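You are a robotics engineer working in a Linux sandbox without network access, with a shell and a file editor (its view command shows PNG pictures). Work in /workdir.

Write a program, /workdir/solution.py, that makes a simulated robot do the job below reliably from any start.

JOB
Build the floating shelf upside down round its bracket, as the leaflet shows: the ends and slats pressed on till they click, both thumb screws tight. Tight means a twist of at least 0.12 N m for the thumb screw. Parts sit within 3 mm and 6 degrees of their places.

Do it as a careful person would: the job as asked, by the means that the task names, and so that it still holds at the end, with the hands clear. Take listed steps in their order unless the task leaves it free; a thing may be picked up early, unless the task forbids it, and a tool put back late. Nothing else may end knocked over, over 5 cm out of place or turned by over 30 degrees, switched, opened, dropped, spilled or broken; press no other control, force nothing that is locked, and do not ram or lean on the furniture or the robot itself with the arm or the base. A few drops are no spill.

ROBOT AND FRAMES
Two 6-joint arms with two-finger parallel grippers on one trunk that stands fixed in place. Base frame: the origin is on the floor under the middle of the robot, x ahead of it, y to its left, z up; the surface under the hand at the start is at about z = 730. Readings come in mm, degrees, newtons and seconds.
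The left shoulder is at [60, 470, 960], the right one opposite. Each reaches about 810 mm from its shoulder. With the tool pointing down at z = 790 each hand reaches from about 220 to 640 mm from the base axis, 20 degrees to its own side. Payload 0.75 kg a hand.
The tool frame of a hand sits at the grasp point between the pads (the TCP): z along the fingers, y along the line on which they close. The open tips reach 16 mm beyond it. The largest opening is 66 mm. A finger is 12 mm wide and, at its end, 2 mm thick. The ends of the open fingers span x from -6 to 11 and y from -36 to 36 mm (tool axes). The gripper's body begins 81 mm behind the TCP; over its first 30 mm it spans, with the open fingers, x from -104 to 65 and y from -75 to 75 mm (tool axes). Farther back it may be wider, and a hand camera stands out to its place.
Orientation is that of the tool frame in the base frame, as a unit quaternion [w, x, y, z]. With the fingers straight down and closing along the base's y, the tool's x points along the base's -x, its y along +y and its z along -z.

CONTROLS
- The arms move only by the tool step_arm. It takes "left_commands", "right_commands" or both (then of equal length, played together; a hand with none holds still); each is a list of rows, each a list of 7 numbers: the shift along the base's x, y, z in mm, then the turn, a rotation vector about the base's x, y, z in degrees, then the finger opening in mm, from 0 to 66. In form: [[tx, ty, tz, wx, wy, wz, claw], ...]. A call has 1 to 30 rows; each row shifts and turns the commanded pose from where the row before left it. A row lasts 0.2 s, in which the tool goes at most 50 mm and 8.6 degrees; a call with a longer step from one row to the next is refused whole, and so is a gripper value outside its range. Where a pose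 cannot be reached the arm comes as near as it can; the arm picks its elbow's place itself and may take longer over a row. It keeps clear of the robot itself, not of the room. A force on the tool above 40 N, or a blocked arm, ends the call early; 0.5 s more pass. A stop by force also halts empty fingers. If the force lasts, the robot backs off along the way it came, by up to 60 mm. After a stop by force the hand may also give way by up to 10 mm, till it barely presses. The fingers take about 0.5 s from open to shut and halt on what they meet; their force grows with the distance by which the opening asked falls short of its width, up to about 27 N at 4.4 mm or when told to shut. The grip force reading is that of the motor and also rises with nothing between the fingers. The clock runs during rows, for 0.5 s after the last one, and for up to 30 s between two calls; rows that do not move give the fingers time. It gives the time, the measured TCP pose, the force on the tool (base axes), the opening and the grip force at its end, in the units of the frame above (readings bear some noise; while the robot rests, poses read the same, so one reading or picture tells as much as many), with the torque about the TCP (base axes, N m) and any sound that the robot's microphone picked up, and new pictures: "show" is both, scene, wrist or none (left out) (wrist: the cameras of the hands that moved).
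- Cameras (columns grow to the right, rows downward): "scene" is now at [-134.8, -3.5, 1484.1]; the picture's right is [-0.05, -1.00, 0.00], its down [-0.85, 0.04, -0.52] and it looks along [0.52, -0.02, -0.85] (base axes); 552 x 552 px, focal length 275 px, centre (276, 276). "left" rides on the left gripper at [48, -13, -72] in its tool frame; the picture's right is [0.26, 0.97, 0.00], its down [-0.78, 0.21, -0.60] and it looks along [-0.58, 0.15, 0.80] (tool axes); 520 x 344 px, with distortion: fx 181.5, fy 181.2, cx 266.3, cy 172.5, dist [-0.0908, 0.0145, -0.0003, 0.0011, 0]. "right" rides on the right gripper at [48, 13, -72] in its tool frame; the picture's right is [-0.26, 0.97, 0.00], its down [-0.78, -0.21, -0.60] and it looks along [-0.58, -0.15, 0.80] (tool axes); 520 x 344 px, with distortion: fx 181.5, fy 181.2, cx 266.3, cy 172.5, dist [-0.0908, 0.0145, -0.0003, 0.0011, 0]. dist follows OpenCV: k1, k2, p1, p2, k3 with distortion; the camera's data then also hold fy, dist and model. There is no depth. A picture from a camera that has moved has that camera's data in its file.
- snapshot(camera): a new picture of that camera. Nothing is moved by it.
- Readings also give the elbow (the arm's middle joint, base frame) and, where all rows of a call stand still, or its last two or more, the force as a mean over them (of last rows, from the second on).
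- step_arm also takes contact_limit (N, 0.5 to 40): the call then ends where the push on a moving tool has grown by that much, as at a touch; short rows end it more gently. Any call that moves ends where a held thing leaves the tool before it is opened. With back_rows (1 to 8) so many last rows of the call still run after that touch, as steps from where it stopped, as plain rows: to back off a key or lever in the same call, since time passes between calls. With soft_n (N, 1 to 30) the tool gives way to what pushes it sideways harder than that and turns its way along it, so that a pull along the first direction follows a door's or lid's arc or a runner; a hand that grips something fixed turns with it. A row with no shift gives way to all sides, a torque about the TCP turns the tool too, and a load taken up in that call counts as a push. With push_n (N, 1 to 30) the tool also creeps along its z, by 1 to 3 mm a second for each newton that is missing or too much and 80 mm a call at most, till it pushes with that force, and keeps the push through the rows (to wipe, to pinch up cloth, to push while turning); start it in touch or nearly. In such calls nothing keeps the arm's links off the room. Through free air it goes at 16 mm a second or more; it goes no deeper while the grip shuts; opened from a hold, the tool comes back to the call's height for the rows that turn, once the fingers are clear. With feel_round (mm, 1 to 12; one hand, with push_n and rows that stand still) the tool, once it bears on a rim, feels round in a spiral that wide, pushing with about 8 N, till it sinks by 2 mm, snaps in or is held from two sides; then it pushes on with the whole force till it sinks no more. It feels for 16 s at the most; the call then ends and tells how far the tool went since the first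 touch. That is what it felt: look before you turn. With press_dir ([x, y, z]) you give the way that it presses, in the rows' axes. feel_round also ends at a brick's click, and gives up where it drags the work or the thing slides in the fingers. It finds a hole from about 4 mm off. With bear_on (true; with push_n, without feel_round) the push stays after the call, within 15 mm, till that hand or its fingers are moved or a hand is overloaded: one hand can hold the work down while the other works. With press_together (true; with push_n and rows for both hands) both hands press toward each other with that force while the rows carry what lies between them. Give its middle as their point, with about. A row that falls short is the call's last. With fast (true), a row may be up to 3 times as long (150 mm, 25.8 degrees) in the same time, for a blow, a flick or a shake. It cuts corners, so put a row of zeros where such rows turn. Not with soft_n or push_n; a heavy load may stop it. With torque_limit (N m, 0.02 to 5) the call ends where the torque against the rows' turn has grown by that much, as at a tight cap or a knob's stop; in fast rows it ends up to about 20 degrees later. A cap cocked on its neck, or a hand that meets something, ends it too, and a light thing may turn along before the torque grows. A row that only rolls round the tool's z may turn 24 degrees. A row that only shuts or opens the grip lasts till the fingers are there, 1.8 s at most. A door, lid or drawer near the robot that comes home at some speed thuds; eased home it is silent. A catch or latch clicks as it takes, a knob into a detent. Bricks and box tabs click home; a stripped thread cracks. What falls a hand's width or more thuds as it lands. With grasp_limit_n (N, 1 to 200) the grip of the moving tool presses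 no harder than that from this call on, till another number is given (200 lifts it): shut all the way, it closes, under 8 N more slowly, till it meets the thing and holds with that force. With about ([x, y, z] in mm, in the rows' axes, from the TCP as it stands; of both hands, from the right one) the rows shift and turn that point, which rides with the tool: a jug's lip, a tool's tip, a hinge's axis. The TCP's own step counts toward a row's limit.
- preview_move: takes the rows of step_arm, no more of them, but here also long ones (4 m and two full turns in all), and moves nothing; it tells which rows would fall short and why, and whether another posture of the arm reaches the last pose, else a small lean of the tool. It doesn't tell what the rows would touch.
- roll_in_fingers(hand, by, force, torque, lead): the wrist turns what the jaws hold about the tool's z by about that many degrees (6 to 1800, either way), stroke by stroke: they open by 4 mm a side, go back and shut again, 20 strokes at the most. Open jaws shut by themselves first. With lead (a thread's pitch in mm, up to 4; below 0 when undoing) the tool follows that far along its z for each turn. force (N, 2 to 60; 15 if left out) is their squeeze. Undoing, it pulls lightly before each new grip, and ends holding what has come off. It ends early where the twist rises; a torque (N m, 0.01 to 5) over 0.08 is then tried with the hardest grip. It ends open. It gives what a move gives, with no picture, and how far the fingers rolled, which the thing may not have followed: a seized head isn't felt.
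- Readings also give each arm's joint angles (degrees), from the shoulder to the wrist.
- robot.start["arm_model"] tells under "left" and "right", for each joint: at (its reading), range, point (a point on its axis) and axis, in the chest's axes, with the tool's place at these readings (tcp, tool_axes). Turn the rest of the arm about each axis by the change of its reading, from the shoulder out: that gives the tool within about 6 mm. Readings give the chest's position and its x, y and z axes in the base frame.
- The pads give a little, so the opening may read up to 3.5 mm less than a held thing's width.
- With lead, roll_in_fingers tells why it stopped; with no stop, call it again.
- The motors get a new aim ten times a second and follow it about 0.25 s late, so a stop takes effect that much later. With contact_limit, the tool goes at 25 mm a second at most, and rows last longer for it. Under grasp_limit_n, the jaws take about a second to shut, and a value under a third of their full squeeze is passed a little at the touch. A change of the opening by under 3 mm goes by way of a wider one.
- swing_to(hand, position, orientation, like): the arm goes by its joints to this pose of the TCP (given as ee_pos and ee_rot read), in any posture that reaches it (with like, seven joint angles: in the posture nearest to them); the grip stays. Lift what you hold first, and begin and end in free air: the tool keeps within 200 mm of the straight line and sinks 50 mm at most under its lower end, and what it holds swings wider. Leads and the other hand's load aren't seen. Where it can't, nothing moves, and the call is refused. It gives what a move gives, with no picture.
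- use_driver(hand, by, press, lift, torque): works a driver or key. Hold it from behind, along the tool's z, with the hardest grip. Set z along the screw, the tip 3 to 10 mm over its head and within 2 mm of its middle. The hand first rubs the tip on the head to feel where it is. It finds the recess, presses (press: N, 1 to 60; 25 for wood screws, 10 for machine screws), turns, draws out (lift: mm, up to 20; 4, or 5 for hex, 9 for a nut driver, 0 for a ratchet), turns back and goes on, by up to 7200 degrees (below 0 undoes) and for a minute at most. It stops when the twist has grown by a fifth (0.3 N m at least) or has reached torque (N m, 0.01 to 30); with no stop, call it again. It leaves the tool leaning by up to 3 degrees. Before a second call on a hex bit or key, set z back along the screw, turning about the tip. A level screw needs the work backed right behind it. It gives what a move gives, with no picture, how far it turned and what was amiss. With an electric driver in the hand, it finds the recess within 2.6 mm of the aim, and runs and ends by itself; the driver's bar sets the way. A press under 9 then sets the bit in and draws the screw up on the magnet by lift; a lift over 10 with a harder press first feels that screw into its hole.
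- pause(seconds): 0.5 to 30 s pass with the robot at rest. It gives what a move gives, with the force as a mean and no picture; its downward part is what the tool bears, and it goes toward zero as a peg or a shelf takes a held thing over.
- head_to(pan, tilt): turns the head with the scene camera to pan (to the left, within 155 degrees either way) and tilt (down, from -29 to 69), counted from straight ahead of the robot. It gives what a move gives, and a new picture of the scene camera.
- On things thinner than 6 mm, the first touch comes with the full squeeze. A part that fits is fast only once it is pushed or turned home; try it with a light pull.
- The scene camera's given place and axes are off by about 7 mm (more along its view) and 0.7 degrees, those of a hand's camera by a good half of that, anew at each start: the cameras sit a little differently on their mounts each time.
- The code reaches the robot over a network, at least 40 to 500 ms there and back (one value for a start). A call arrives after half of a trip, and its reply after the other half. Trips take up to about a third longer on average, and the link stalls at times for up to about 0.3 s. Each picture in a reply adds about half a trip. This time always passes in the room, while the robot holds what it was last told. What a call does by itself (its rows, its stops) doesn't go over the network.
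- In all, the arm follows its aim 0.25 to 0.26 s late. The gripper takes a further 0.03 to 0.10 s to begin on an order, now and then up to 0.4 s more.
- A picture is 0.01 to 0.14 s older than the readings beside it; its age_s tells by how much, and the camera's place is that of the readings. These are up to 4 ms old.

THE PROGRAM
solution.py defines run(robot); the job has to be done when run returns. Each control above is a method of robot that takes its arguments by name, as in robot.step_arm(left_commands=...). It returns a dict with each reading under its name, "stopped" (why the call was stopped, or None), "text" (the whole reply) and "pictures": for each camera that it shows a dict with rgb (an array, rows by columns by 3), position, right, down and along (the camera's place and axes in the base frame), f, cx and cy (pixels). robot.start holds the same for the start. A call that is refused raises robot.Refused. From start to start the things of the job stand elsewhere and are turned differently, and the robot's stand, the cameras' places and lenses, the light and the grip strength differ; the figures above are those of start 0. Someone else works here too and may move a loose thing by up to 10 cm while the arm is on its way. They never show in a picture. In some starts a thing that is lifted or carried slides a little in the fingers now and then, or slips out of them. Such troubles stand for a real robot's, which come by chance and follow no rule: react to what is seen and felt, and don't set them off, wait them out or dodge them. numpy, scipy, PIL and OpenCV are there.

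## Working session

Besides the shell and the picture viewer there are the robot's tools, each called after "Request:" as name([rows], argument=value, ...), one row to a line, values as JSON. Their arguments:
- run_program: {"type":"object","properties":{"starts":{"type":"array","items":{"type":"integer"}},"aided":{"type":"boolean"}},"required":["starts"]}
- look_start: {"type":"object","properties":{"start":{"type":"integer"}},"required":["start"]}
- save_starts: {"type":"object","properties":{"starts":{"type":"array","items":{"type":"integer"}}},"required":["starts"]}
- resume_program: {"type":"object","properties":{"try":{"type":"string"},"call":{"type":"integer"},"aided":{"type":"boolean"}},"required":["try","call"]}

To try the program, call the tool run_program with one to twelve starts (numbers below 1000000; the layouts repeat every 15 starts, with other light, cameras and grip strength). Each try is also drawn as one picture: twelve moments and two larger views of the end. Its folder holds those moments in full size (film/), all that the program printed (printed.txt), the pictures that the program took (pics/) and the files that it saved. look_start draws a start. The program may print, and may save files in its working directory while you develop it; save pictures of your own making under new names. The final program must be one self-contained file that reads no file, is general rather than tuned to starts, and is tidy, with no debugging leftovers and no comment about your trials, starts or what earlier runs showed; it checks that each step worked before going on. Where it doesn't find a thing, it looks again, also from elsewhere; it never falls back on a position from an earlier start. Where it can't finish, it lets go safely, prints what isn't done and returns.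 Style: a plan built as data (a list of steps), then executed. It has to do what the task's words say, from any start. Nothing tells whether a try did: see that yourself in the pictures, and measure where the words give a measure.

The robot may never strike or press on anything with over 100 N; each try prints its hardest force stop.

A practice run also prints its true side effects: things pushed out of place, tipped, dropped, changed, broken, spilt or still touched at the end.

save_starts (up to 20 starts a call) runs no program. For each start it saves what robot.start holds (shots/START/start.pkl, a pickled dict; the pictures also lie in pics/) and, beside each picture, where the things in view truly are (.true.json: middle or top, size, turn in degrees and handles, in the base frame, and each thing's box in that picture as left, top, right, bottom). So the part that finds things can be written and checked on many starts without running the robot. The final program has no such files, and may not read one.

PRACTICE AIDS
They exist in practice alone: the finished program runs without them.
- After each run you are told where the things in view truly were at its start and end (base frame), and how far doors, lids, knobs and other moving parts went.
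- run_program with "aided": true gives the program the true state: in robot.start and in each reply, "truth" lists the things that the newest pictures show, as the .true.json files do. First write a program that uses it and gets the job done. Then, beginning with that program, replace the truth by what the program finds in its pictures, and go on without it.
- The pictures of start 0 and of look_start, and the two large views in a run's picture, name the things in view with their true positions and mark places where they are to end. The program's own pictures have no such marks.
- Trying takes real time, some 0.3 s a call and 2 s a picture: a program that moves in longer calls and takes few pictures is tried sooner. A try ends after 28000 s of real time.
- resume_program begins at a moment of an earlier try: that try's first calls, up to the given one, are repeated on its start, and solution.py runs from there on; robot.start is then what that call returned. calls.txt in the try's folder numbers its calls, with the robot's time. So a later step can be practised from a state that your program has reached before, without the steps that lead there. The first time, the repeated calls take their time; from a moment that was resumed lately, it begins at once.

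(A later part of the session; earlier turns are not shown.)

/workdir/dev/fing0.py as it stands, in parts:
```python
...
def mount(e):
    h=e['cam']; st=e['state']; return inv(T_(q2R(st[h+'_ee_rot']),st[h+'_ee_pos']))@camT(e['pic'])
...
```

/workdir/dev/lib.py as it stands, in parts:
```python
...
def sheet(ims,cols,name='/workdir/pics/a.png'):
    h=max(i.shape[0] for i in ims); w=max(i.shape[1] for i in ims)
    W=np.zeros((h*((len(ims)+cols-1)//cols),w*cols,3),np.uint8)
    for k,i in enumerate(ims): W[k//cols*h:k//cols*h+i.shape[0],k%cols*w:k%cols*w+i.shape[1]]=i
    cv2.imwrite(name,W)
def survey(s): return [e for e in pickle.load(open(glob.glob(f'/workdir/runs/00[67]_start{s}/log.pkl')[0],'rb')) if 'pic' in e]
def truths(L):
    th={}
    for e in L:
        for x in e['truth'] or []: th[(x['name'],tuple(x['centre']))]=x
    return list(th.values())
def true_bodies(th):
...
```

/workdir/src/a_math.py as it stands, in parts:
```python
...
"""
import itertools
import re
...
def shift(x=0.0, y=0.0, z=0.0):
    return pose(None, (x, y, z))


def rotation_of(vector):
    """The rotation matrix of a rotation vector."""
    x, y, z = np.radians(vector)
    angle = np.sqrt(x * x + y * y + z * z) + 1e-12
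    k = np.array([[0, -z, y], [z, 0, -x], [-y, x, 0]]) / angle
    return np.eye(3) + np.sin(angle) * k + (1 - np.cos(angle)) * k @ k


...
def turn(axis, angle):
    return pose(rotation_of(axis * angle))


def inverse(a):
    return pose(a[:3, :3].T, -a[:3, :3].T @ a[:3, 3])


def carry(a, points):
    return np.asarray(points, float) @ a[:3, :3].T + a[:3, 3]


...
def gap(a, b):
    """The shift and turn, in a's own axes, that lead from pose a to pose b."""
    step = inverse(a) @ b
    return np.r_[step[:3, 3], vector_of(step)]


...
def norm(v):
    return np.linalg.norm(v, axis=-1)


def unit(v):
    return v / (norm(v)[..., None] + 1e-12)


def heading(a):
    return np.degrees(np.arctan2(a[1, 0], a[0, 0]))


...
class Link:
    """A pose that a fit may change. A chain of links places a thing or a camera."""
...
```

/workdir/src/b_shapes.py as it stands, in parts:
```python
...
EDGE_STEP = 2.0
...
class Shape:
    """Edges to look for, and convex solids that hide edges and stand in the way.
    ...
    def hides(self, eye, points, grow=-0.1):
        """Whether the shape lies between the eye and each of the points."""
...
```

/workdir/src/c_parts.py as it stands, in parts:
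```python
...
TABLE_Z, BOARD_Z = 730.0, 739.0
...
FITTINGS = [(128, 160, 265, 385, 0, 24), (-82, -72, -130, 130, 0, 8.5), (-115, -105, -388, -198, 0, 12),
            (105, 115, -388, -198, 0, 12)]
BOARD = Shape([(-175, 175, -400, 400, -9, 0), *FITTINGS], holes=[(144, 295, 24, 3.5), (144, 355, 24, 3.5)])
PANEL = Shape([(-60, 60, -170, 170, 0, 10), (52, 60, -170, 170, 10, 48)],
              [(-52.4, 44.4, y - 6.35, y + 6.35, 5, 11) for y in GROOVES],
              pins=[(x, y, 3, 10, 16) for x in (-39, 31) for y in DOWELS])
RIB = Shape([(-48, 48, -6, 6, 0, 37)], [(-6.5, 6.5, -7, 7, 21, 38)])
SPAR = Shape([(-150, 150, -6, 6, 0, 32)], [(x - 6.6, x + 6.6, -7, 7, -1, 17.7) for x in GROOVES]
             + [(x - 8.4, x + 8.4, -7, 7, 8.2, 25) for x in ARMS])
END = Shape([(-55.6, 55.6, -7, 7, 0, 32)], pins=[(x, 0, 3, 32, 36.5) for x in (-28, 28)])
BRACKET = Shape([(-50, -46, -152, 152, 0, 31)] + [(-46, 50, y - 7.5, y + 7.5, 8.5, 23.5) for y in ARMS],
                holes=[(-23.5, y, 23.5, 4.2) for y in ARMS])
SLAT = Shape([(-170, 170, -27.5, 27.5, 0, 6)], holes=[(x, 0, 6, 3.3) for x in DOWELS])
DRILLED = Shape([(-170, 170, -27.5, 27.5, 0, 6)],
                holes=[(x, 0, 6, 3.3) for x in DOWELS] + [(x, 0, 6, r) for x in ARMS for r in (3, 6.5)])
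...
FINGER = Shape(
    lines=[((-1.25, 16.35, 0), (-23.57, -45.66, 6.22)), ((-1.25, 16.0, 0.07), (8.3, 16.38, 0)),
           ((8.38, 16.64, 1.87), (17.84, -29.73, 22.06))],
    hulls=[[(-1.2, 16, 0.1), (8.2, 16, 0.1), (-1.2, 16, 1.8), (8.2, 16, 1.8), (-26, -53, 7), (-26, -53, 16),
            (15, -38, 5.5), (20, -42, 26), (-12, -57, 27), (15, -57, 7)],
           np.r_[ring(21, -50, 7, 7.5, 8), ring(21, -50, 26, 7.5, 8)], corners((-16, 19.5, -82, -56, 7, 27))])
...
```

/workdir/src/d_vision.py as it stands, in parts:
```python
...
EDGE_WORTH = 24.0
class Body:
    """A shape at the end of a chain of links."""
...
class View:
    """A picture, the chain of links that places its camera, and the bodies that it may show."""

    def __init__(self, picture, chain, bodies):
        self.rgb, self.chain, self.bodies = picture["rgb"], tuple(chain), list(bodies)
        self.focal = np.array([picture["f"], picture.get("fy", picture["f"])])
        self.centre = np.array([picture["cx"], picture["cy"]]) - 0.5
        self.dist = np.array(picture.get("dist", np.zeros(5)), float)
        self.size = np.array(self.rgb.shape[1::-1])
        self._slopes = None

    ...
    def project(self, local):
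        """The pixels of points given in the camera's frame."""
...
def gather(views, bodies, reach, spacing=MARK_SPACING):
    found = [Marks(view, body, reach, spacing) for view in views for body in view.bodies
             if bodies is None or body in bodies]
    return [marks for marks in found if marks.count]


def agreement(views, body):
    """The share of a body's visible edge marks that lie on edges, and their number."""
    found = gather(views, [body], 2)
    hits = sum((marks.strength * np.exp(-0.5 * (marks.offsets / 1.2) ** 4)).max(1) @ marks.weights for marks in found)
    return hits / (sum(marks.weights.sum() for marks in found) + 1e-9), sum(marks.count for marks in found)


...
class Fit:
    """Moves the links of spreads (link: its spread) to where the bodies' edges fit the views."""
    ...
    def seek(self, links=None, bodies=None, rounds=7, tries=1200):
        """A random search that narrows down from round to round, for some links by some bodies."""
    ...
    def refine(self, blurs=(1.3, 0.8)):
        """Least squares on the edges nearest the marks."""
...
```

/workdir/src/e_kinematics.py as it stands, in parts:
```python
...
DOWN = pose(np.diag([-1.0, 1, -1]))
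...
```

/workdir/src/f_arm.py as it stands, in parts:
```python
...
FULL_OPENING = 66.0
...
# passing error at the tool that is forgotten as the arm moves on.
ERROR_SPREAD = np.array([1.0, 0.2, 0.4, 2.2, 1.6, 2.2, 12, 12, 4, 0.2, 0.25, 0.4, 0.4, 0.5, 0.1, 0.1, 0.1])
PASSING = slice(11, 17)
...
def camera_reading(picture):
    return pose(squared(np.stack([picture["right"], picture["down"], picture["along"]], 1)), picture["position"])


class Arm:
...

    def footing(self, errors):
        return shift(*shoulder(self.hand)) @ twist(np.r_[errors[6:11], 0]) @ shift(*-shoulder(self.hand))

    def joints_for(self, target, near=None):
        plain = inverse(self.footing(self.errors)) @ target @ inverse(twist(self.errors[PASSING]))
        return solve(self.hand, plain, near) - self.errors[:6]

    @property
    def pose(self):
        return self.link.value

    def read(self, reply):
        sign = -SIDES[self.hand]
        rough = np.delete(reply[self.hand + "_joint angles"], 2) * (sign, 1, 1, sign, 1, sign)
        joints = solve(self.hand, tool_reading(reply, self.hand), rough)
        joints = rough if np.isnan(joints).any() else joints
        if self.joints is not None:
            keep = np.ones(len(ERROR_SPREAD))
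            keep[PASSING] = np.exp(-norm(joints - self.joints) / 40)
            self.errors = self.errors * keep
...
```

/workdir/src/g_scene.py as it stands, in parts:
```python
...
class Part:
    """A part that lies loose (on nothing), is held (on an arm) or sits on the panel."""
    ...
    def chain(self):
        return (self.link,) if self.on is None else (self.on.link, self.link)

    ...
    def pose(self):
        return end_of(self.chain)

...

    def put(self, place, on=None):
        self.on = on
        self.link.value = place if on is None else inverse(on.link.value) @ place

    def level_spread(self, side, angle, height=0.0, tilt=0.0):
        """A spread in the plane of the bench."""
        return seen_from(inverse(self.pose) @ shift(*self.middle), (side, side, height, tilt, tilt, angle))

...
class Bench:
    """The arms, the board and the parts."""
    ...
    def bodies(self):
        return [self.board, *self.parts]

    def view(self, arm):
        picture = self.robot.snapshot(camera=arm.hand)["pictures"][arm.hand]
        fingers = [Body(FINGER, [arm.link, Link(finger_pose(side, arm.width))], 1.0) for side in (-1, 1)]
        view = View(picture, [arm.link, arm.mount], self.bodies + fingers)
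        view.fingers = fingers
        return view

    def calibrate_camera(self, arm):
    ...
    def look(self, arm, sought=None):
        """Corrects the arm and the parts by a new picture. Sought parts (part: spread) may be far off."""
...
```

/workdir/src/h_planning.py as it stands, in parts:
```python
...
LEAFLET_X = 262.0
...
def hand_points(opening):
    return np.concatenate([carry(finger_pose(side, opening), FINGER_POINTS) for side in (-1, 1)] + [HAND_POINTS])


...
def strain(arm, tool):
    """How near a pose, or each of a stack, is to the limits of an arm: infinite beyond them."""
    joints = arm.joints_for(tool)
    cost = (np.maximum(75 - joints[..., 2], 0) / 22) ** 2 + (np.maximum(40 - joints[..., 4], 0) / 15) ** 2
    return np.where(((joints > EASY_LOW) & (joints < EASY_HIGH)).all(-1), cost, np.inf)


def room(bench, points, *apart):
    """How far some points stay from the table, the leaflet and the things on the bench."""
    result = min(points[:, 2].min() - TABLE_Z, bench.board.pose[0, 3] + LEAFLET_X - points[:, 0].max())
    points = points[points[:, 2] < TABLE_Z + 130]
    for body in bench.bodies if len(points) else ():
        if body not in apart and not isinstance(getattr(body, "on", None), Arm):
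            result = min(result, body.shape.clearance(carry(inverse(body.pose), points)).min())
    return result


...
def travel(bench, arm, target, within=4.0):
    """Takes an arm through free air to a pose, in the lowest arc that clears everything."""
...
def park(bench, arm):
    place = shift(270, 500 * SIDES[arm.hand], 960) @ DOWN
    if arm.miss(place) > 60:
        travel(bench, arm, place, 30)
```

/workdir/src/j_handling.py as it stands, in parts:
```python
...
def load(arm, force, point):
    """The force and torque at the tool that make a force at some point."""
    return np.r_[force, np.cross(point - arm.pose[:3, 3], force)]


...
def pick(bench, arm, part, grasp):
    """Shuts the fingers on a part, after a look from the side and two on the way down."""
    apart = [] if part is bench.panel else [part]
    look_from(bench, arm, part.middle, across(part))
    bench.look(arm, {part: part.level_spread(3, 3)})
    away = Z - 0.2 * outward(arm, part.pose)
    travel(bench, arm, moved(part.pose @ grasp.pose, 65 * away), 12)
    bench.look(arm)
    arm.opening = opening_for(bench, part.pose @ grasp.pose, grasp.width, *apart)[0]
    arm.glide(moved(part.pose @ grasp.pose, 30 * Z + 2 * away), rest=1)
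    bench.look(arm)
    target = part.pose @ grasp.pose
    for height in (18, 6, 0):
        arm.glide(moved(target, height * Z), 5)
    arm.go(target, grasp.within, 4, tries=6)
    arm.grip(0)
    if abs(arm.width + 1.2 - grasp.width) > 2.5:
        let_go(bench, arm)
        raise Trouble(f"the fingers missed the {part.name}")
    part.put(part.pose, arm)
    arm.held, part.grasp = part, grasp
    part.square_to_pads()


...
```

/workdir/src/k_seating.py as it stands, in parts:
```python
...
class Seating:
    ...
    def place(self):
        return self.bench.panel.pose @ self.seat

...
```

View /workdir/pics/a.png

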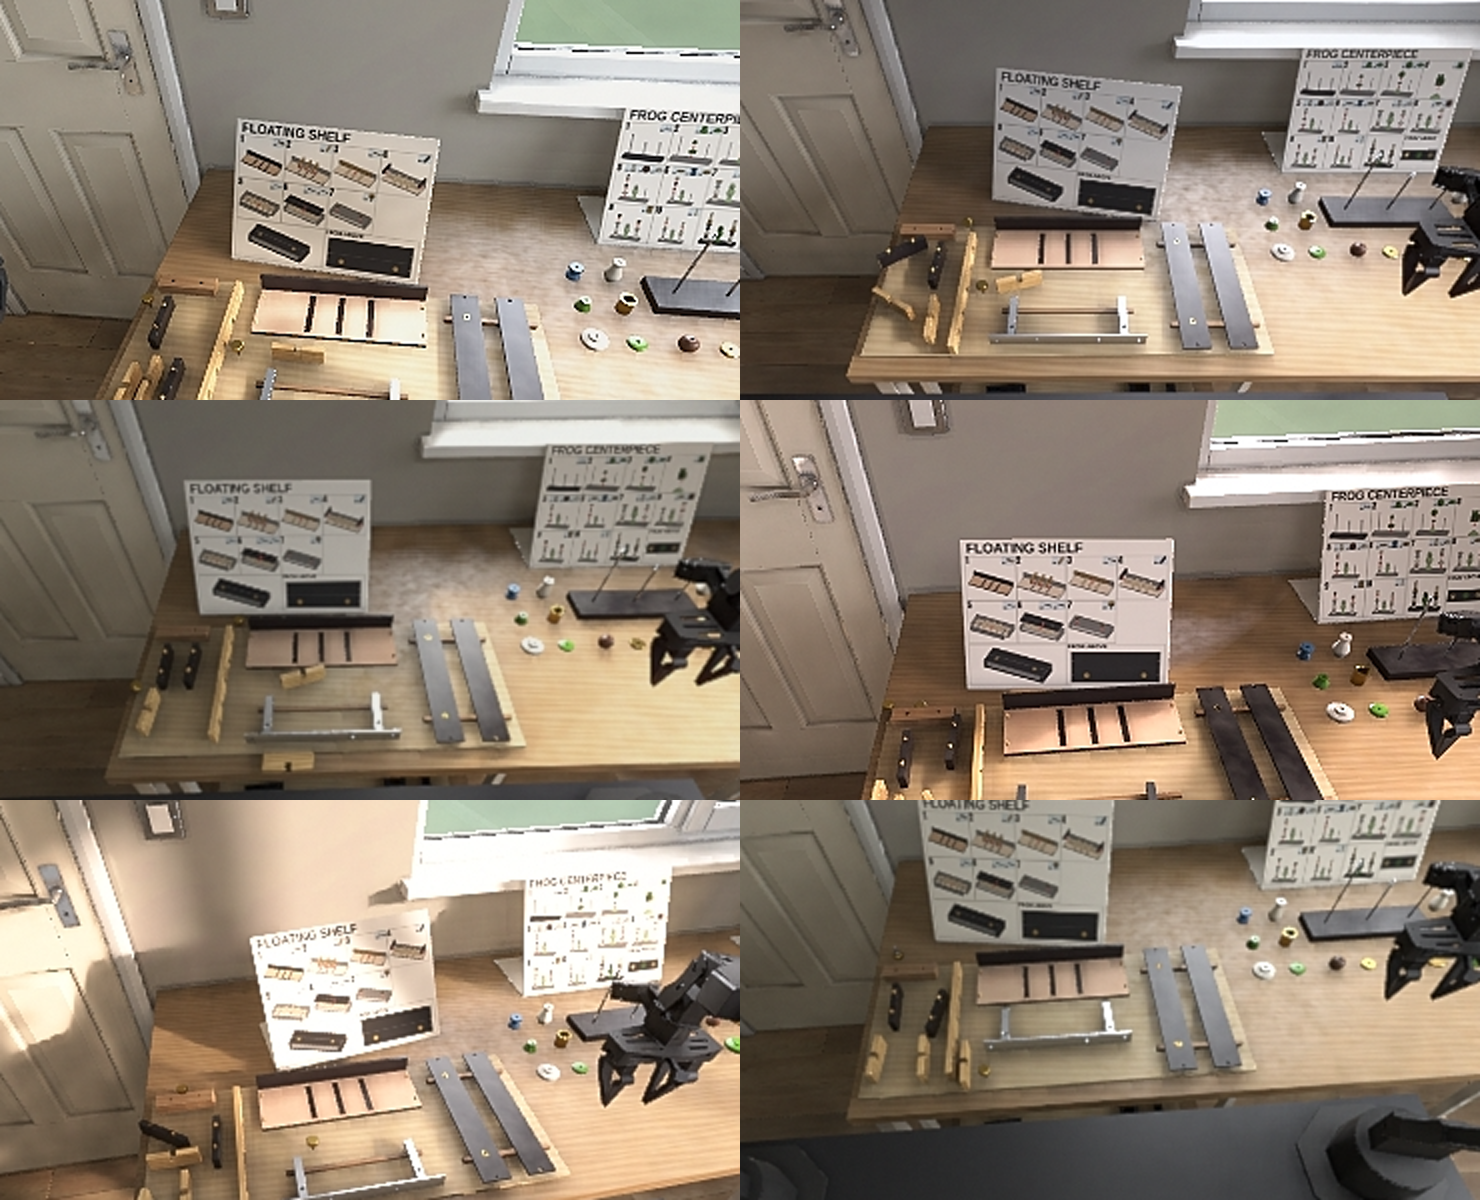

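```bash
cd /workdir; cat > dev/t.py <<'E'
exec(open('/workdir/dev/lib.py').read())
ims=[]
def brass(rgb):
    r,g,b=np.moveaxis(cv2.GaussianBlur(rgb.astype(np.float32),(0,0),1)+8,2,0)
    y=np.log(g/b)-0.8*np.log(r/g)
    return y
for s in (1,3,4,7,8,10,13,14,2):
    L=[e for e in survey(s) if e['cam']=='left']
    for e in (L[1],):
        rgb=e['pic']['rgb']; y=brass(rgb)
        ims.append(np.ascontiguousarray(rgb[::-1,::-1,::-1])[:,60:400]); ims.append(np.ascontiguousarray(cv2.applyColorMap(np.uint8(np.clip(y*255/.8,0,255)),cv2.COLORMAP_JET)[::-1,::-1])[:,60:400])
sheet([cv2.resize(i,None,fx=.75,fy=.75,interpolation=cv2.INTER_AREA) for i in ims],6)
E
python dev/t.py
```

```text
(no output)
```

View /workdir/pics/a.png

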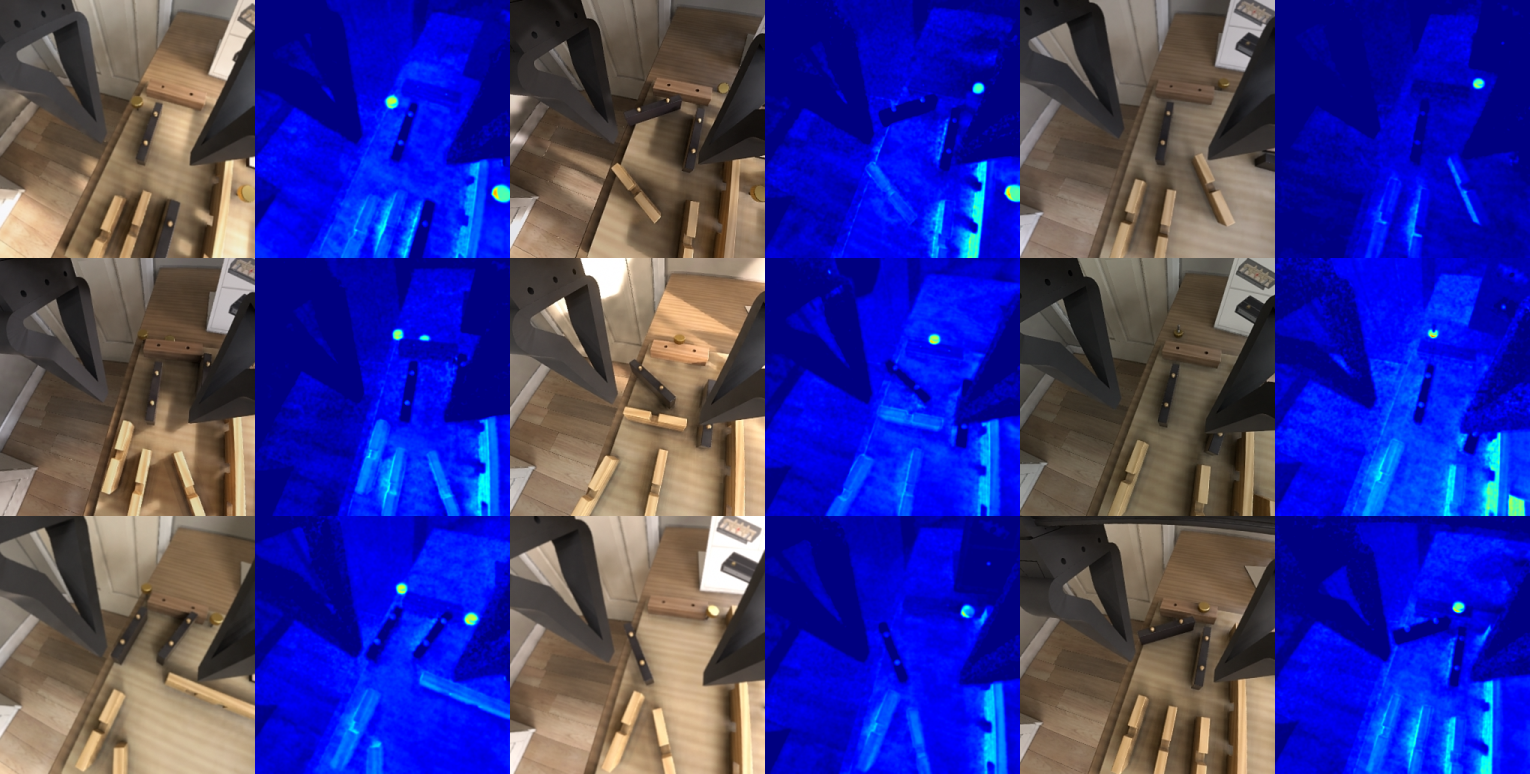

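```bash
cd /workdir; cat > src/i_finding.py <<'E'
# ---------------------------------------------------------------- finding things anywhere on the bench

BINS = 12
UPRIGHT, FLAT, HEADLONG = np.eye(4), turn(X, 90), turn(X, 180)
SCREW_LEANS = [UPRIGHT, HEADLONG] + [turn(Z, way) @ turn(Y, lean) for lean in (20, 42, 96, 120)
                                     for way in range(0, 360, 45)]
KNOB = np.array([0, 0, 25.5])
# How each part may rest, and on what heights.
RESTS = {
    PANEL: [(UPRIGHT, BOARD_Z)],
    BRACKET: [(UPRIGHT, BOARD_Z), (UPRIGHT, TABLE_Z)],
    SLAT: [(UPRIGHT, BOARD_Z + 12), (UPRIGHT, BOARD_Z)],
    **{shape: list(itertools.product((UPRIGHT, FLAT), (BOARD_Z, TABLE_Z, BOARD_Z + 10))) for shape in (SPAR, END, RIB)},
}
RESTS[DRILLED] = RESTS[SLAT]


def resting(shape, face, level=0.0):
    """The pose of a shape that rests on a face, with its middle over the origin."""
    points = carry(face, shape.corners)
    low, high = points.min(0), points.max(0)
    return shift(*-(low + high)[:2] / 2, level - low[2]) @ face


def top_marks(shape, place, count=56):
    """Points on a shape's upper level edges, and the headings of those edges."""
    points, steps = carry(place, shape.points), shape.steps @ place[:3, :3].T
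    eye = carry(inverse(place), place[:3, 3] + (1, 2, 5000))
    keep = (abs(steps[:, 2]) < 0.1) & ~shape.hides(eye, carry(inverse(place), points + Z), 0.5)
    points, steps, owners = points[keep], steps[keep], shape.owners[keep]
    worth = np.cumsum(1 / (1 + np.bincount(owners)[owners] * EDGE_STEP / (2 * EDGE_WORTH)))
    chosen = np.searchsorted(worth, (np.arange(count) + 0.5) * worth[-1] / count)
    return points[chosen], np.degrees(np.arctan2(steps[chosen, 1], steps[chosen, 0]))


def stray_edges(view):
    """Which pixels are free of the fingers, and the edges in them that no known body accounts for."""
    free = np.ones(view.rgb.shape[:2], np.uint8)
    for finger in view.fingers:
        for hull in FINGER.hulls:
            outline_pixels = cv2.convexHull(view.pixels(carry(finger.pose, hull)).clip(-2000, 2000).astype(np.int32))
            cv2.fillConvexPoly(free, outline_pixels, 0)
    free = cv2.erode(free, np.ones((7, 7), np.uint8))
    along_x, along_y, scale = view.slopes
    slopes = np.stack([along_x, along_y], -1) * scale[..., None, None]
    edges = cv2.Canny(*np.int16(1000 * np.moveaxis(slopes, -1, 0)), 12, 24, L2gradient=True) * free
    for marks in gather([view], None, 1, 3):
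        for pixel in marks.pixels.round().astype(int):
            cv2.circle(edges, tuple(pixel), 2, 0, -1)
    rows, columns = np.nonzero(edges)
    slopes, pixels = slopes[rows, columns], np.c_[columns, rows]
    normals = unit(slopes[np.arange(len(slopes)), norm(slopes).argmax(1)])
    contrast = (slopes ** 2).sum((1, 2))
    return free, view.rays(pixels), view.rays(pixels + normals[:, ::-1] * (-1, 1)), contrast / (contrast + 0.045 ** 2)


class Chart:
    """What some views show, laid out on level planes over an area (x0, x1, y0, y1)."""

    def __init__(self, views, area, step):
        self.views, self.step, self.layers = views, step, {}
        self.grid = np.stack(np.meshgrid(np.arange(*area[:2], step), np.arange(*area[2:], step), indexing="ij"), -1)
        self.edges = [stray_edges(view) for view in views]

    def lay_out(self, view, image, z):
        points = carry(inverse(view.pose), np.dstack([self.grid, np.full(self.grid.shape[:2], z)]))
        pixels = np.where(points[..., 2:] > 0.3 * norm(points)[..., None], view.project(points), -9)
        return cv2.remap(image.astype(np.float32), pixels.astype(np.float32), None, cv2.INTER_LINEAR)

    def worth(self, z):
        """How much each view counts at each place: nothing behind the fingers, and little far away."""
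        result = [self.lay_out(view, free, z) / (1 + (norm(self.grid - view.pose[:2, 3]) / 300) ** 4)
                  for view, (free, *_) in zip(self.views, self.edges)]
        return result / (sum(result) + 0.3 * np.max(result))

    @functools.cached_property
    def weights(self):
        return self.worth(BOARD_Z + 20)

    def layer(self, z):
        """For each heading, how well the views agree that an edge runs at this height."""
        z = 3 * round(z / 3)
        if z not in self.layers:
            total = np.zeros((*self.grid.shape[:2], BINS), np.float32)
            for view, weight, (_, rays, beside, strength) in zip(self.views, self.weights, self.edges):
                eye = view.pose[:3, 3]
                here, near = [eye[:2] + r[:, :2] * (z - eye[2]) / np.minimum(r[:, 2:], -0.01) for r in (rays, beside)]
                cells = ((here - self.grid[0, 0]) / self.step).round().astype(int)
                inside = ((cells >= 0) & (cells < total.shape[:2])).all(1)
                headings = np.arctan2(*(near - here).T[::-1])[inside] / np.pi * BINS
                found = np.zeros_like(total)
                for rounded in (np.floor, np.ceil):
                    np.maximum.at(found, (*cells[inside].T, rounded(headings).astype(int) % BINS), strength[inside])
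                total += cv2.dilate(found, np.ones((3, 3), np.uint8)) * weight[..., None]
            total = cv2.GaussianBlur(total, (0, 0), 0.7) - 0.7 * cv2.blur(total, (15, 15))
            self.layers[z] = np.ascontiguousarray(np.moveaxis(total, 2, 0))
        return self.layers[z]

    def peaks(self, scores, count):
        tops = (scores == cv2.dilate(scores, np.ones((7, 7), np.uint8))) & (scores > 0)
        return [tuple(cell) for cell in np.argwhere(tops)[np.argsort(-scores[tops])[:count]]]

    def matches(self, shape, place, angles, allowed, count):
        """The best scores and poses for a shape that is turned about the vertical and shifted."""
        points, headings = top_marks(shape, place)
        layers, size = [self.layer(z) for z in points[:, 2]], np.array(allowed.shape)
        best, turned = np.zeros(size, np.float32), np.zeros(size)
        first, last = np.argwhere(allowed).min(0), np.argwhere(allowed).max(0) + 1
        for angle in angles:
            total = np.zeros(size, np.float32)
            offsets = (carry(turn(Z, angle), points)[:, :2] / self.step).round().astype(int)
            lows, highs = np.maximum(-offsets, first), np.minimum(size - offsets, last)
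            ways = ((headings + angle) / 180 * BINS).round().astype(int) % BINS
            for layer, way, (i, j), (a, b), (c, d) in zip(layers, ways, offsets.tolist(), lows.tolist(), highs.tolist()):
                if c > a and d > b:
                    total[a:c, b:d] += layer[way, a + i:c + i, b + j:d + j]
            turned[total > best] = angle
            np.maximum(best, total, out=best)
        best *= allowed / np.float32(len(points))
        return [(best[cell], shift(*self.grid[cell]) @ turn(Z, turned[cell]) @ place) for cell in self.peaks(best, count)]

    def brass(self, count):
        """The best scores and places for a brass knob."""
        heights, found = np.arange(TABLE_Z + 6, TABLE_Z + 80, 6), []
        red, green, blue = np.moveaxis(np.log([cv2.GaussianBlur(view.rgb.astype(np.float32), (0, 0), 1) + 8
                                               for view in self.views]), 3, 0)
        for z in heights:
            total = 0
            for view, tint, weight in zip(self.views, 1.8 * green - blue - 0.8 * red, self.worth(z)):
                tint = cv2.GaussianBlur(self.lay_out(view, tint, z), (0, 0), 4 / self.step)
                spots = cv2.morphologyEx(tint, cv2.MORPH_TOPHAT, np.ones((int(34 / self.step) | 1,) * 2, np.uint8))
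                round_it = np.zeros((int(44 / self.step) | 1,) * 2, np.uint8)
                cv2.circle(round_it, (len(round_it) // 2,) * 2, len(round_it) // 2, 1)
                total = total + weight * np.minimum(spots, tint - cv2.dilate(tint, round_it)).clip(0, 0.3)
            found.append(total)
        best, level = np.max(found, 0).astype(np.float32), np.argmax(found, 0)
        return [(best[cell], np.r_[self.grid[cell], heights[level[cell]]]) for cell in self.peaks(best, count)]
E
sed -i 's/^import itertools/import functools\nimport itertools/' src/a_math.py
python - <<'E'
s=open('/workdir/src/d_vision.py').read()
s=s.replace("""    def __init__(self, picture, chain, bodies):
        self.rgb, self.chain, self.bodies = picture["rgb"], tuple(chain), list(bodies)
""","""    def __init__(self, picture, chain, bodies, fingers=()):
        self.rgb, self.chain, self.fingers = picture["rgb"], tuple(chain), list(fingers)
        self.bodies = [*bodies, *fingers]
""")
open('/workdir/src/d_vision.py','w').write(s)
s=open('/workdir/src/g_scene.py').read()
s=s.replace("""        view = View(picture, [arm.link, arm.mount], self.bodies + fingers)
        view.fingers = fingers
        return view
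""","""        return View(picture, [arm.link, arm.mount], self.bodies, fingers)
""")
open('/workdir/src/g_scene.py','w').write(s)
E
cat > dev/t.py <<'E'
exec(open('/workdir/dev/lib.py').read())
ims=[]
for s in range(15):
    L=survey(s); e=L[0]; th=truths(L); TB={b.name:b for b in true_bodies(th)}
    t=time.time(); v=View(e['pic'],[Link(camera_reading(e['pic']))],[]); ch=Chart([v],(150,850,-750,750),4)
    ok=np.ones(ch.grid.shape[:2],bool); out=[]
    for nm,shape,lev,n in (('PANEL',PANEL,739,2),('SLAT',SLAT,751,3),('BRACKET',BRACKET,739,2),('BOARD',BOARD,748,2)):
        m=ch.matches(shape,resting(shape,UPRIGHT,lev if nm!='BOARD' else 730),range(0,360,2) if nm!='BOARD' else range(-20,21),ok,n)
        ref=TB['BOARD'].pose
        out.append(nm[:2]+' '+' '.join('%.2f(%d,%d,%d)'%(sc,*(P[:2,3]-ref[:2,3]),heading(P)) for sc,P in m))
    print(s,*out,'%.1f'%(time.time()-t))
E
export OMP_NUM_THREADS=1 OPENBLAS_NUM_THREADS=1; python dev/t.py
```

```text
0 PA 0.13(-135,-24,178) 0.12(-91,60,-177) SL 0.20(-111,-44,-89) 0.20(-111,52,-89) 0.15(-167,-12,-93) BR 0.25(-95,8,-1) 0.15(-135,108,0) BO 0.08(-95,176,5) 0.08(-111,16,8) 2.4
1 PA 0.12(-143,-32,-179) 0.12(-147,-48,-179) SL 0.19(-119,-40,91) 0.19(-119,60,-89) 0.18(-187,44,-89) BR 0.22(-107,12,0) 0.16(-171,-76,0) BO 0.09(-7,16,0) 0.09(-103,208,4) 2.0
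2 PA 0.11(-189,-6,178) 0.11(-141,-150,-179) SL 0.17(-113,-50,89) 0.15(-113,54,-87) 0.14(-233,22,87) BR 0.19(-101,2,0) 0.15(-213,-146,0) BO 0.08(-157,270,7) 0.08(-73,174,0) 1.9
3 PA 0.13(-213,30,-177) 0.10(-145,-54,-177) SL 0.17(-117,-50,-89) 0.16(-233,26,89) 0.16(-233,-90,89) BR 0.17(-105,2,0) 0.17(-221,-30,0) BO 0.08(-73,194,0) 0.08(-73,122,0) 2.2
4 PA 0.12(-213,50,178) 0.12(-197,46,-169) SL 0.16(-213,230,87) 0.16(-225,46,-95) 0.15(-185,-62,-79) BR 0.18(-109,-14,0) 0.17(-217,-50,0) BO 0.08(-77,110,0) 0.08(-105,266,4) 2.5
5 PA 0.12(-225,-54,-175) 0.12(-229,22,-177) SL 0.17(-225,230,-89) 0.16(-225,-54,89) 0.16(-129,-50,89) BR 0.18(-117,2,-1) 0.18(-229,10,0) BO 0.08(-89,166,0) 0.08(-93,214,0) 1.5
6 PA 0.13(-221,22,-177) 0.12(-221,-42,-179) SL 0.17(-241,74,-87) 0.16(-237,22,89) 0.16(-125,58,-83) BR 0.17(-225,10,0) 0.16(-225,78,0) BO 0.08(-85,250,0) 0.08(-85,362,0) 1.5
7 PA 0.11(-73,146,89) 0.11(-201,42,-179) SL 0.17(-221,58,-89) 0.15(-217,138,-89) 0.15(-217,222,-89) BR 0.18(-205,-2,0) 0.16(-205,38,0) BO 0.08(-277,-154,14) 0.07(-61,298,0) 1.8
8 PA 0.11(-217,140,178) 0.11(-217,-32,-179) SL 0.17(-233,300,89) 0.16(-233,128,-87) 0.16(-233,80,89) BR 0.16(-221,364,0) 0.15(-105,-8,0) BO 0.09(-149,208,0) 0.08(-153,188,0) 1.6
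9 PA 0.11(-143,-50,-177) 0.11(-143,42,178) SL 0.20(-119,-46,-89) 0.17(-179,30,-93) 0.16(-163,26,-87) BR 0.20(-103,6,0) 0.17(-171,294,0) BO 0.08(-3,6,0) 0.08(-111,402,4) 1.5
10 PA 0.10(-229,226,-179) 0.09(-193,-154,85) SL 0.15(-225,-102,85) 0.15(-165,-50,89) 0.15(-165,-10,-89) BR 0.14(-293,-46,-179) 0.14(-225,-166,0) BO 0.08(-117,154,6) 0.08(-89,294,0) 1.3
11 PA 0.14(-147,206,-177) 0.13(-147,-46,178) SL 0.18(-123,38,-89) 0.17(-123,-62,89) 0.17(-187,222,-89) BR 0.22(-111,-10,0) 0.17(-147,90,0) BO 0.09(-11,-10,0) 0.09(-107,266,3) 1.8
12 PA 0.12(-229,-76,-179) 0.12(-229,96,176) SL 0.18(-249,-72,-89) 0.17(-245,-8,-91) 0.16(-269,-72,89) BR 0.20(-117,-4,0) 0.18(-233,-12,0) BO 0.08(-157,292,0) 0.08(-21,-4,-1) 1.3
13 PA 0.11(-193,58,-1) 0.11(-201,14,-175) SL 0.16(-221,62,89) 0.14(-221,14,89) 0.14(-221,86,89) BR 0.15(-205,6,0) 0.14(-97,-2,3) BO 0.08(-141,286,0) 0.08(-297,-58,13) 1.5
14 PA 0.13(-135,-36,176) 0.11(-91,-56,-177) SL 0.19(-111,56,-89) 0.19(-111,-56,-89) 0.16(-175,104,-87) BR 0.22(-99,-4,0) 0.17(-135,-4,178) BO 0.09(1,0,0) 0.08(-95,208,4) 1.6
```

```bash
cd /workdir; python - <<'E'
s=open('/workdir/src/i_finding.py').read()
s=s.replace("""        result = [self.lay_out(view, free, z) / (1 + (norm(self.grid - view.pose[:2, 3]) / 300) ** 4)
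                  for view, (free, *_) in zip(self.views, self.edges)]
        return result / (sum(result) + 0.3 * np.max(result))
""","""        result = [self.lay_out(view, free, z) / (1 + (norm(self.grid - view.pose[:2, 3]) / (view.pose[2, 3] - z)) ** 4)
                  for view, (free, *_) in zip(self.views, self.edges)]
        return result / (sum(result) + 0.3 * np.max(result, 0) + 0.05)
""")
open('/workdir/src/i_finding.py','w').write(s)
E
export OMP_NUM_THREADS=1 OPENBLAS_NUM_THREADS=1; python dev/t.py
```

```text
0 PA 0.38(109,8,-1) 0.22(109,-52,-1) SL 0.38(5,-244,-179) 0.34(5,-332,-179) 0.32(-107,-44,91) BR 0.39(-95,8,-1) 0.32(97,-44,-179) BO 0.21(5,20,-1) 0.17(-91,124,5) 1.8
1 PA 0.36(101,12,-1) 0.22(97,68,1) SL 0.37(1,-240,0) 0.33(-3,-328,-179) 0.29(-123,64,-87) BR 0.32(-107,12,0) 0.30(69,-40,0) BO 0.23(-7,20,0) 0.20(-3,-52,0) 1.6
2 PA 0.33(103,2,-1) 0.22(103,66,1) SL 0.34(7,-334,0) 0.31(-113,-50,89) 0.30(11,-246,0) BR 0.35(-101,2,0) 0.30(87,-46,-179) BO 0.21(-1,6,0) 0.18(-53,6,-3) 1.5
3 PA 0.33(99,-2,-1) 0.22(103,58,-5) SL 0.33(-5,-334,-179) 0.33(-1,-246,-179) 0.32(-117,-50,-89) BR 0.32(79,50,-179) 0.32(79,166,-179) BO 0.22(-5,6,-1) 0.18(-101,342,4) 1.3
4 PA 0.33(99,-14,0) 0.21(99,46,0) SL 0.29(-5,-262,-1) 0.29(-1,-350,178) 0.24(-117,-62,-89) BR 0.32(-105,-14,0) 0.30(83,-66,-179) BO 0.21(-5,-10,0) 0.19(-105,286,4) 1.4
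5 PA 0.30(87,-2,-3) 0.23(87,58,-1) SL 0.31(-21,-334,-179) 0.28(-129,-50,89) 0.27(-225,230,-89) BR 0.32(67,-54,-179) 0.32(-117,2,-1) BO 0.21(-21,6,0) 0.18(-73,6,0) 1.3
6 PA 0.33(99,10,1) 0.25(71,10,-177) SL 0.32(3,-330,0) 0.29(-125,58,-83) 0.29(-117,-42,89) BR 0.32(75,62,-177) 0.32(83,-38,-177) BO 0.22(-1,30,0) 0.20(-5,6,0) 1.6
7 PA 0.37(115,-14,-1) 0.22(115,46,0) SL 0.32(11,-350,-1) 0.31(11,-258,0) 0.30(75,-14,89) BR 0.36(99,-62,-179) 0.36(83,-66,0) BO 0.24(11,-14,0) 0.20(15,10,0) 1.4
8 PA 0.32(91,-4,-1) 0.21(91,-64,-1) SL 0.31(-1,-336,-179) 0.28(-1,-248,0) 0.27(-233,536,89) BR 0.36(75,-56,-179) 0.31(71,48,-179) BO 0.19(-109,168,6) 0.19(-145,0,3) 1.2
9 PA 0.33(101,6,-1) 0.21(97,-54,-3) SL 0.32(-119,-46,-89) 0.32(-3,-242,-179) 0.29(1,-330,-179) BR 0.36(85,-46,-179) 0.32(69,-42,0) BO 0.23(-7,6,0) 0.20(-111,402,4) 1.2
10 PA 0.30(91,-14,-1) 0.22(95,46,-1) SL 0.30(-5,-354,-179) 0.28(-5,-262,0) 0.25(-29,-354,-179) BR 0.32(75,-66,-179) 0.31(75,-122,-179) BO 0.17(-5,-18,0) 0.17(-113,346,4) 1.4
11 PA 0.36(89,-14,-1) 0.22(93,98,-1) SL 0.35(-7,-350,0) 0.30(-7,-258,0) 0.28(-123,38,-89) BR 0.35(-111,-10,0) 0.33(73,-118,-179) BO 0.22(-11,-14,0) 0.20(-7,10,0) 1.3
12 PA 0.37(87,-4,-1) 0.23(87,52,-3) SL 0.34(-25,-340,-179) 0.32(-21,-248,-1) 0.28(-129,-52,87) BR 0.35(-117,-4,0) 0.33(67,48,178) BO 0.26(-21,-4,-1) 0.20(-17,24,0) 1.2
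13 PA 0.31(111,-2,1) 0.26(83,-2,178) SL 0.32(19,-250,-179) 0.28(-225,526,89) 0.28(15,-342,178) BR 0.32(99,-106,-179) 0.31(99,-50,-179) BO 0.22(11,-2,0) 0.20(11,18,0) 1.1
14 PA 0.33(105,-4,-1) 0.22(105,52,-5) SL 0.34(9,-344,-179) 0.30(9,-252,0) 0.30(-111,-56,-89) BR 0.33(-99,-4,0) 0.33(89,44,-179) BO 0.23(1,0,0) 0.17(9,76,0) 1.1
```

```bash
cd /workdir; git init -q 2>/dev/null; printf 'runs\nshots\npics\nstart0\n*.pkl\n' > .gitignore; git add -A >/dev/null 2>&1; git commit -qm wip 2>&1 | tail -1; mv src/i_finding.py src/i1_finding.py; rm src/i_looking.py; cat > src/i2_looking.py <<'E'
# ---------------------------------------------------------------- where to look from

STATIONS = list(itertools.product((-120, 40, 190), (-300, -90, 120, 330), [20]))


def look_from(bench, arm, point, dislike, distance=200.0, slope=50.0, ahead=48.0):
    """Takes a hand to where its camera sees a point, and tells whether the arm reaches any such place.

    Dislike gives a cost for each level direction of view. The line of sight falls at about that slope,
    and lies that many degrees ahead of the fingers.
    """
    azimuths, slopes = np.array(list(itertools.product(range(0, 360, 15), range(40, 100, 10)))).T
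    tools = np.array([turn(Z, a) @ turn(Y, s + ahead - 90) @ DOWN for a, s in zip(azimuths, slopes)])
    tools[:, :3, 3] = point - tools[:, :3, :3] @ (arm.mount.value[:3, 3] + distance * rotation_of(-ahead * Y) @ Z)
    directions = np.c_[np.cos(np.radians(azimuths)), np.sin(np.radians(azimuths)), 0 * azimuths]
    costs = (0.3 * strain(arm, tools) + dislike(directions) + ((slopes - slope) / 25) ** 2
             + np.nan_to_num(norm(arm.joints_for(tools) - arm.joints)) / 200)
    for k in np.argsort(costs)[:np.isfinite(costs).sum()]:
        if room(bench, carry(tools[k], hand_points(FULL_OPENING))) > 20:
            park(bench, arm.other)
            arm.opening = FULL_OPENING
            travel(bench, arm, tools[k], 15)
            return True
    return False


def across(direction):
    """Dislikes looking along a direction."""
    return lambda directions: 4 * (directions @ direction) ** 2


def find_board(bench):
    """Finds the board and the panel with the head's camera."""
    picture = bench.robot.snapshot(camera="scene")["pictures"]["scene"]
    view = View(picture, [Link(camera_reading(picture))], [])
    chart = Chart([view], (150, 900, -800, 800), 4)
    anywhere = np.ones(chart.grid.shape[:2], bool)
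    bench.panel = Part("panel", PANEL, chart.matches(PANEL, shift(z=BOARD_Z), range(0, 360, 2), anywhere, 1)[0][1])
    under = (abs(chart.grid - bench.panel.pose[:2, 3]) < (150, 250)).all(-1)
    bench.board = Body(STOCKED, [Link(chart.matches(STOCKED, shift(z=BOARD_Z), range(-25, 26), under, 1)[0][1])])
    bench.parts = [bench.panel]
    view.bodies = bench.bodies
    Fit([view], None, {body.chain[0]: (4, 4, 0, 0, 0, 1) for body in bench.bodies}).seek().refine()
    return view


def overview(bench, arm, points):
    """Pictures from above some points, taken along a short way."""
    views, points = [], list(points)
    while points:
        point = points.pop(np.argmin(norm(points - arm.pose[:3, 3])))
        if look_from(bench, arm, point, across(Y), 270, 75, 15):
            views.append(bench.look(arm, {bench.panel: bench.panel.level_spread(1.5, 0.5)}))
    return views
E
python - <<'E'
s=open('/workdir/src/c_parts.py').read()
s=s.replace("""BOARD = Shape([(-175, 175, -400, 400, -9, 0), *FITTINGS], holes=[(144, 295, 24, 3.5), (144, 355, 24, 3.5)])
""","""BOARD, STOCKED = (Shape([(-175, 175, -400, 400, -9, 0), *FITTINGS, *slats], holes=[(144, y, 24, 3.5) for y in (295, 355)])
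                  for slats in ([], [(-170, 170, y - 27.5, y + 27.5, 12, 18) for y in (-248, -338)]))
""")
open('/workdir/src/c_parts.py','w').write(s)
s=open('/workdir/src/f_arm.py').read()
s=s.replace("np.array([1.0, 0.2, 0.4, 2.2, 1.6, 2.2, 12, 12, 4,","np.array([1.3, 0.2, 0.4, 2.2, 1.6, 2.2, 14, 14, 4,")
open('/workdir/src/f_arm.py','w').write(s)
s=open('/workdir/src/j_handling.py').read()
s=s.replace("across(part))","across(part.length))")
open('/workdir/src/j_handling.py','w').write(s)
s=open('/workdir/src/g_scene.py').read()
s=s.replace("""    def put(self, place, on=None):""","""    @property
    def length(self):
        return self.pose[:3, np.argmax(self.shape.high - self.shape.low)]

    def put(self, place, on=None):""")
s=s.replace("return [self.board, *self.parts]","return [self.board, *self.parts] if self.board else []")
open('/workdir/src/g_scene.py','w').write(s)
s=open('/workdir/src/h_planning.py').read()
s=s.replace("""    result = min(points[:, 2].min() - TABLE_Z, bench.board.pose[0, 3] + LEAFLET_X - points[:, 0].max())
""","""    result = points[:, 2].min() - TABLE_Z
    if bench.board:
        result = min(result, LEAFLET_X - carry(inverse(bench.board.pose), points)[:, 0].max())
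""")
open('/workdir/src/h_planning.py','w').write(s)
E
cat > dev/t.py <<'E'
exec(open('/workdir/dev/lib.py').read())
class R:
    def snapshot(s,camera): return dict(pictures=dict(scene=s.pic))
class B:
    bodies=Bench.bodies
for s in range(15):
    L=survey(s); th=truths(L); TB={b.name:b for b in true_bodies(th)}; o=[]
    for pic in (L[0]['pic'],pickle.load(open(f'shots/{s}/start.pkl','rb'))['pictures']['scene']):
        b=B(); b.robot=R(); b.robot.pic=pic; v=find_board(b)
        o+=[gap(TB['BOARD'].pose,b.board.pose)[[0,1,5]].round(1),gap(b.board.pose@shift(99),b.panel.pose)[[0,1,5]].round(1),'%.2f %.2f'%(agreement([v],b.board)[0],agreement([v],b.panel)[0])]
    print(s,*o)
E
export OMP_NUM_THREADS=1 OPENBLAS_NUM_THREADS=1; python dev/t.py; grep -n "FLAT\|across" src/*.py | head
```

```text
bash: line 159: git: command not found
0 [ 9.3  4.2 -0.6] [1.3 4.2 0.1] 0.64 0.79 [ 9.3  3.9 -0.5] [ 1.3  4.4 -0.3] 0.64 0.79
1 [-2.3  8.5  0.3] [ 1.7  1.8 -0.6] 0.72 0.87 [-2.5  8.3  0.3] [ 1.8  2.2 -0.5] 0.72 0.79
2 [3.8 0.8 0.5] [ 2.1  1.1 -0.2] 0.67 0.84 [4.9 1.6 0.6] [-196.3  -52.5 -178.1] 0.69 0.38
3 [-1.2  0.4 -0.8] [ 0.8 -0.9 -0.3] 0.67 0.83 [-1.2  0.1 -0.9] [-120.2   55.6   91. ] 0.64 0.40
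4 [ -2.1 -11.4  -0.1] [-0.8 -3.1 -0.2] 0.66 0.83 [-3.1 -9.7 -0.1] [ 0.1 -5.4 -1. ] 0.66 0.72
5 [-16.8   4.1  -0.3] [ 3.1 -3.7 -0.7] 0.58 0.80 [-15.9   4.1  -0.4] [-240.2  -58.1 -176.3] 0.54 0.35
6 [-3.7  7.2  0.7] [2.7 1.7 1.5] 0.73 0.80 [-3.3  8.4  0.8] [ 1.2  0.5 -0. ] 0.72 0.67
7 [ 13.6 -10.9  -0.4] [ 1.  -4.  -0.1] 0.73 0.87 [ 13.5 -11.3  -0.4] [ 0.9 -3.6 -0.4] 0.70 0.83
8 [-5.9 -0.7  0.8] [-2.  -7.9 -1.6] 0.58 0.77 [-5.6 -0.8  0.7] [ 0.3 -7.5 -2.3] 0.59 0.61
9 [-1.8  6.4  0.2] [ 1.7 -0.5 -0.4] 0.73 0.81 [-1.3  6.4  0.1] [ 1.9 -0.6 -0.9] 0.72 0.77
10 [ -8.3 -16.9   0.5] [ 1.2  1.8 -1.1] 0.64 0.80 [ -7.9 -17.    0.5] [-5.4  1.5 -2.3] 0.63 0.72
11 [ -9.  -12.2   0.2] [-0.8 -0.5 -0.3] 0.65 0.86 [ -9.2 -11.9   0.3] [-1.  -1.  -0.4] 0.66 0.85
12 [-15.   -1.7  -0.8] [-0.5 -2.9 -0.7] 0.62 0.77 [-15.   -2.   -0.7] [-1.3 -3.1 -0.2] 0.62 0.74
13 [13.4 -1.6  0.4] [ 1.7 -0.6  0.1] 0.74 0.80 [13.1 -2.   0.3] [ 3.4  0.1 -1. ] 0.72 0.80
14 [ 2.9 -5.9 -0.5] [ 4.9  2.1 -0.4] 0.64 0.85 [ 3.2 -6.1 -0.6] [ 3.8  2.6 -0.1] 0.64 0.81
src/d_vision.py:76:        """How strongly an edge runs across each normal, at each pixel's distance along it."""
src/d_vision.py:85:        across, along = norm(gx * nx + gy * ny), norm(gy * nx - gx * ny)
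src/d_vision.py:86:        return np.maximum(across - 0.7 * along, 0), cv2.remap(scale, line, None, cv2.INTER_LINEAR)
src/e_kinematics.py:43:    across = np.stack([-np.sin(waist), np.cos(waist), 0 * waist], -1)
src/e_kinematics.py:45:    rest = np.stack([np.cross(across, along), across, along], -2) @ tool[..., :3, :3]
src/i1_finding.py:4:UPRIGHT, FLAT, HEADLONG = np.eye(4), turn(X, 90), turn(X, 180)
src/i1_finding.py:13:    **{shape: list(itertools.product((UPRIGHT, FLAT), (BOARD_Z, TABLE_Z, BOARD_Z + 10))) for shape in (SPAR, END, RIB)},
src/i2_looking.py:27:def across(direction):
src/i2_looking.py:52:        if look_from(bench, arm, point, across(Y), 270, 75, 15):
src/j_handling.py:21:    look_from(bench, arm, part.middle, across(part.length))
```

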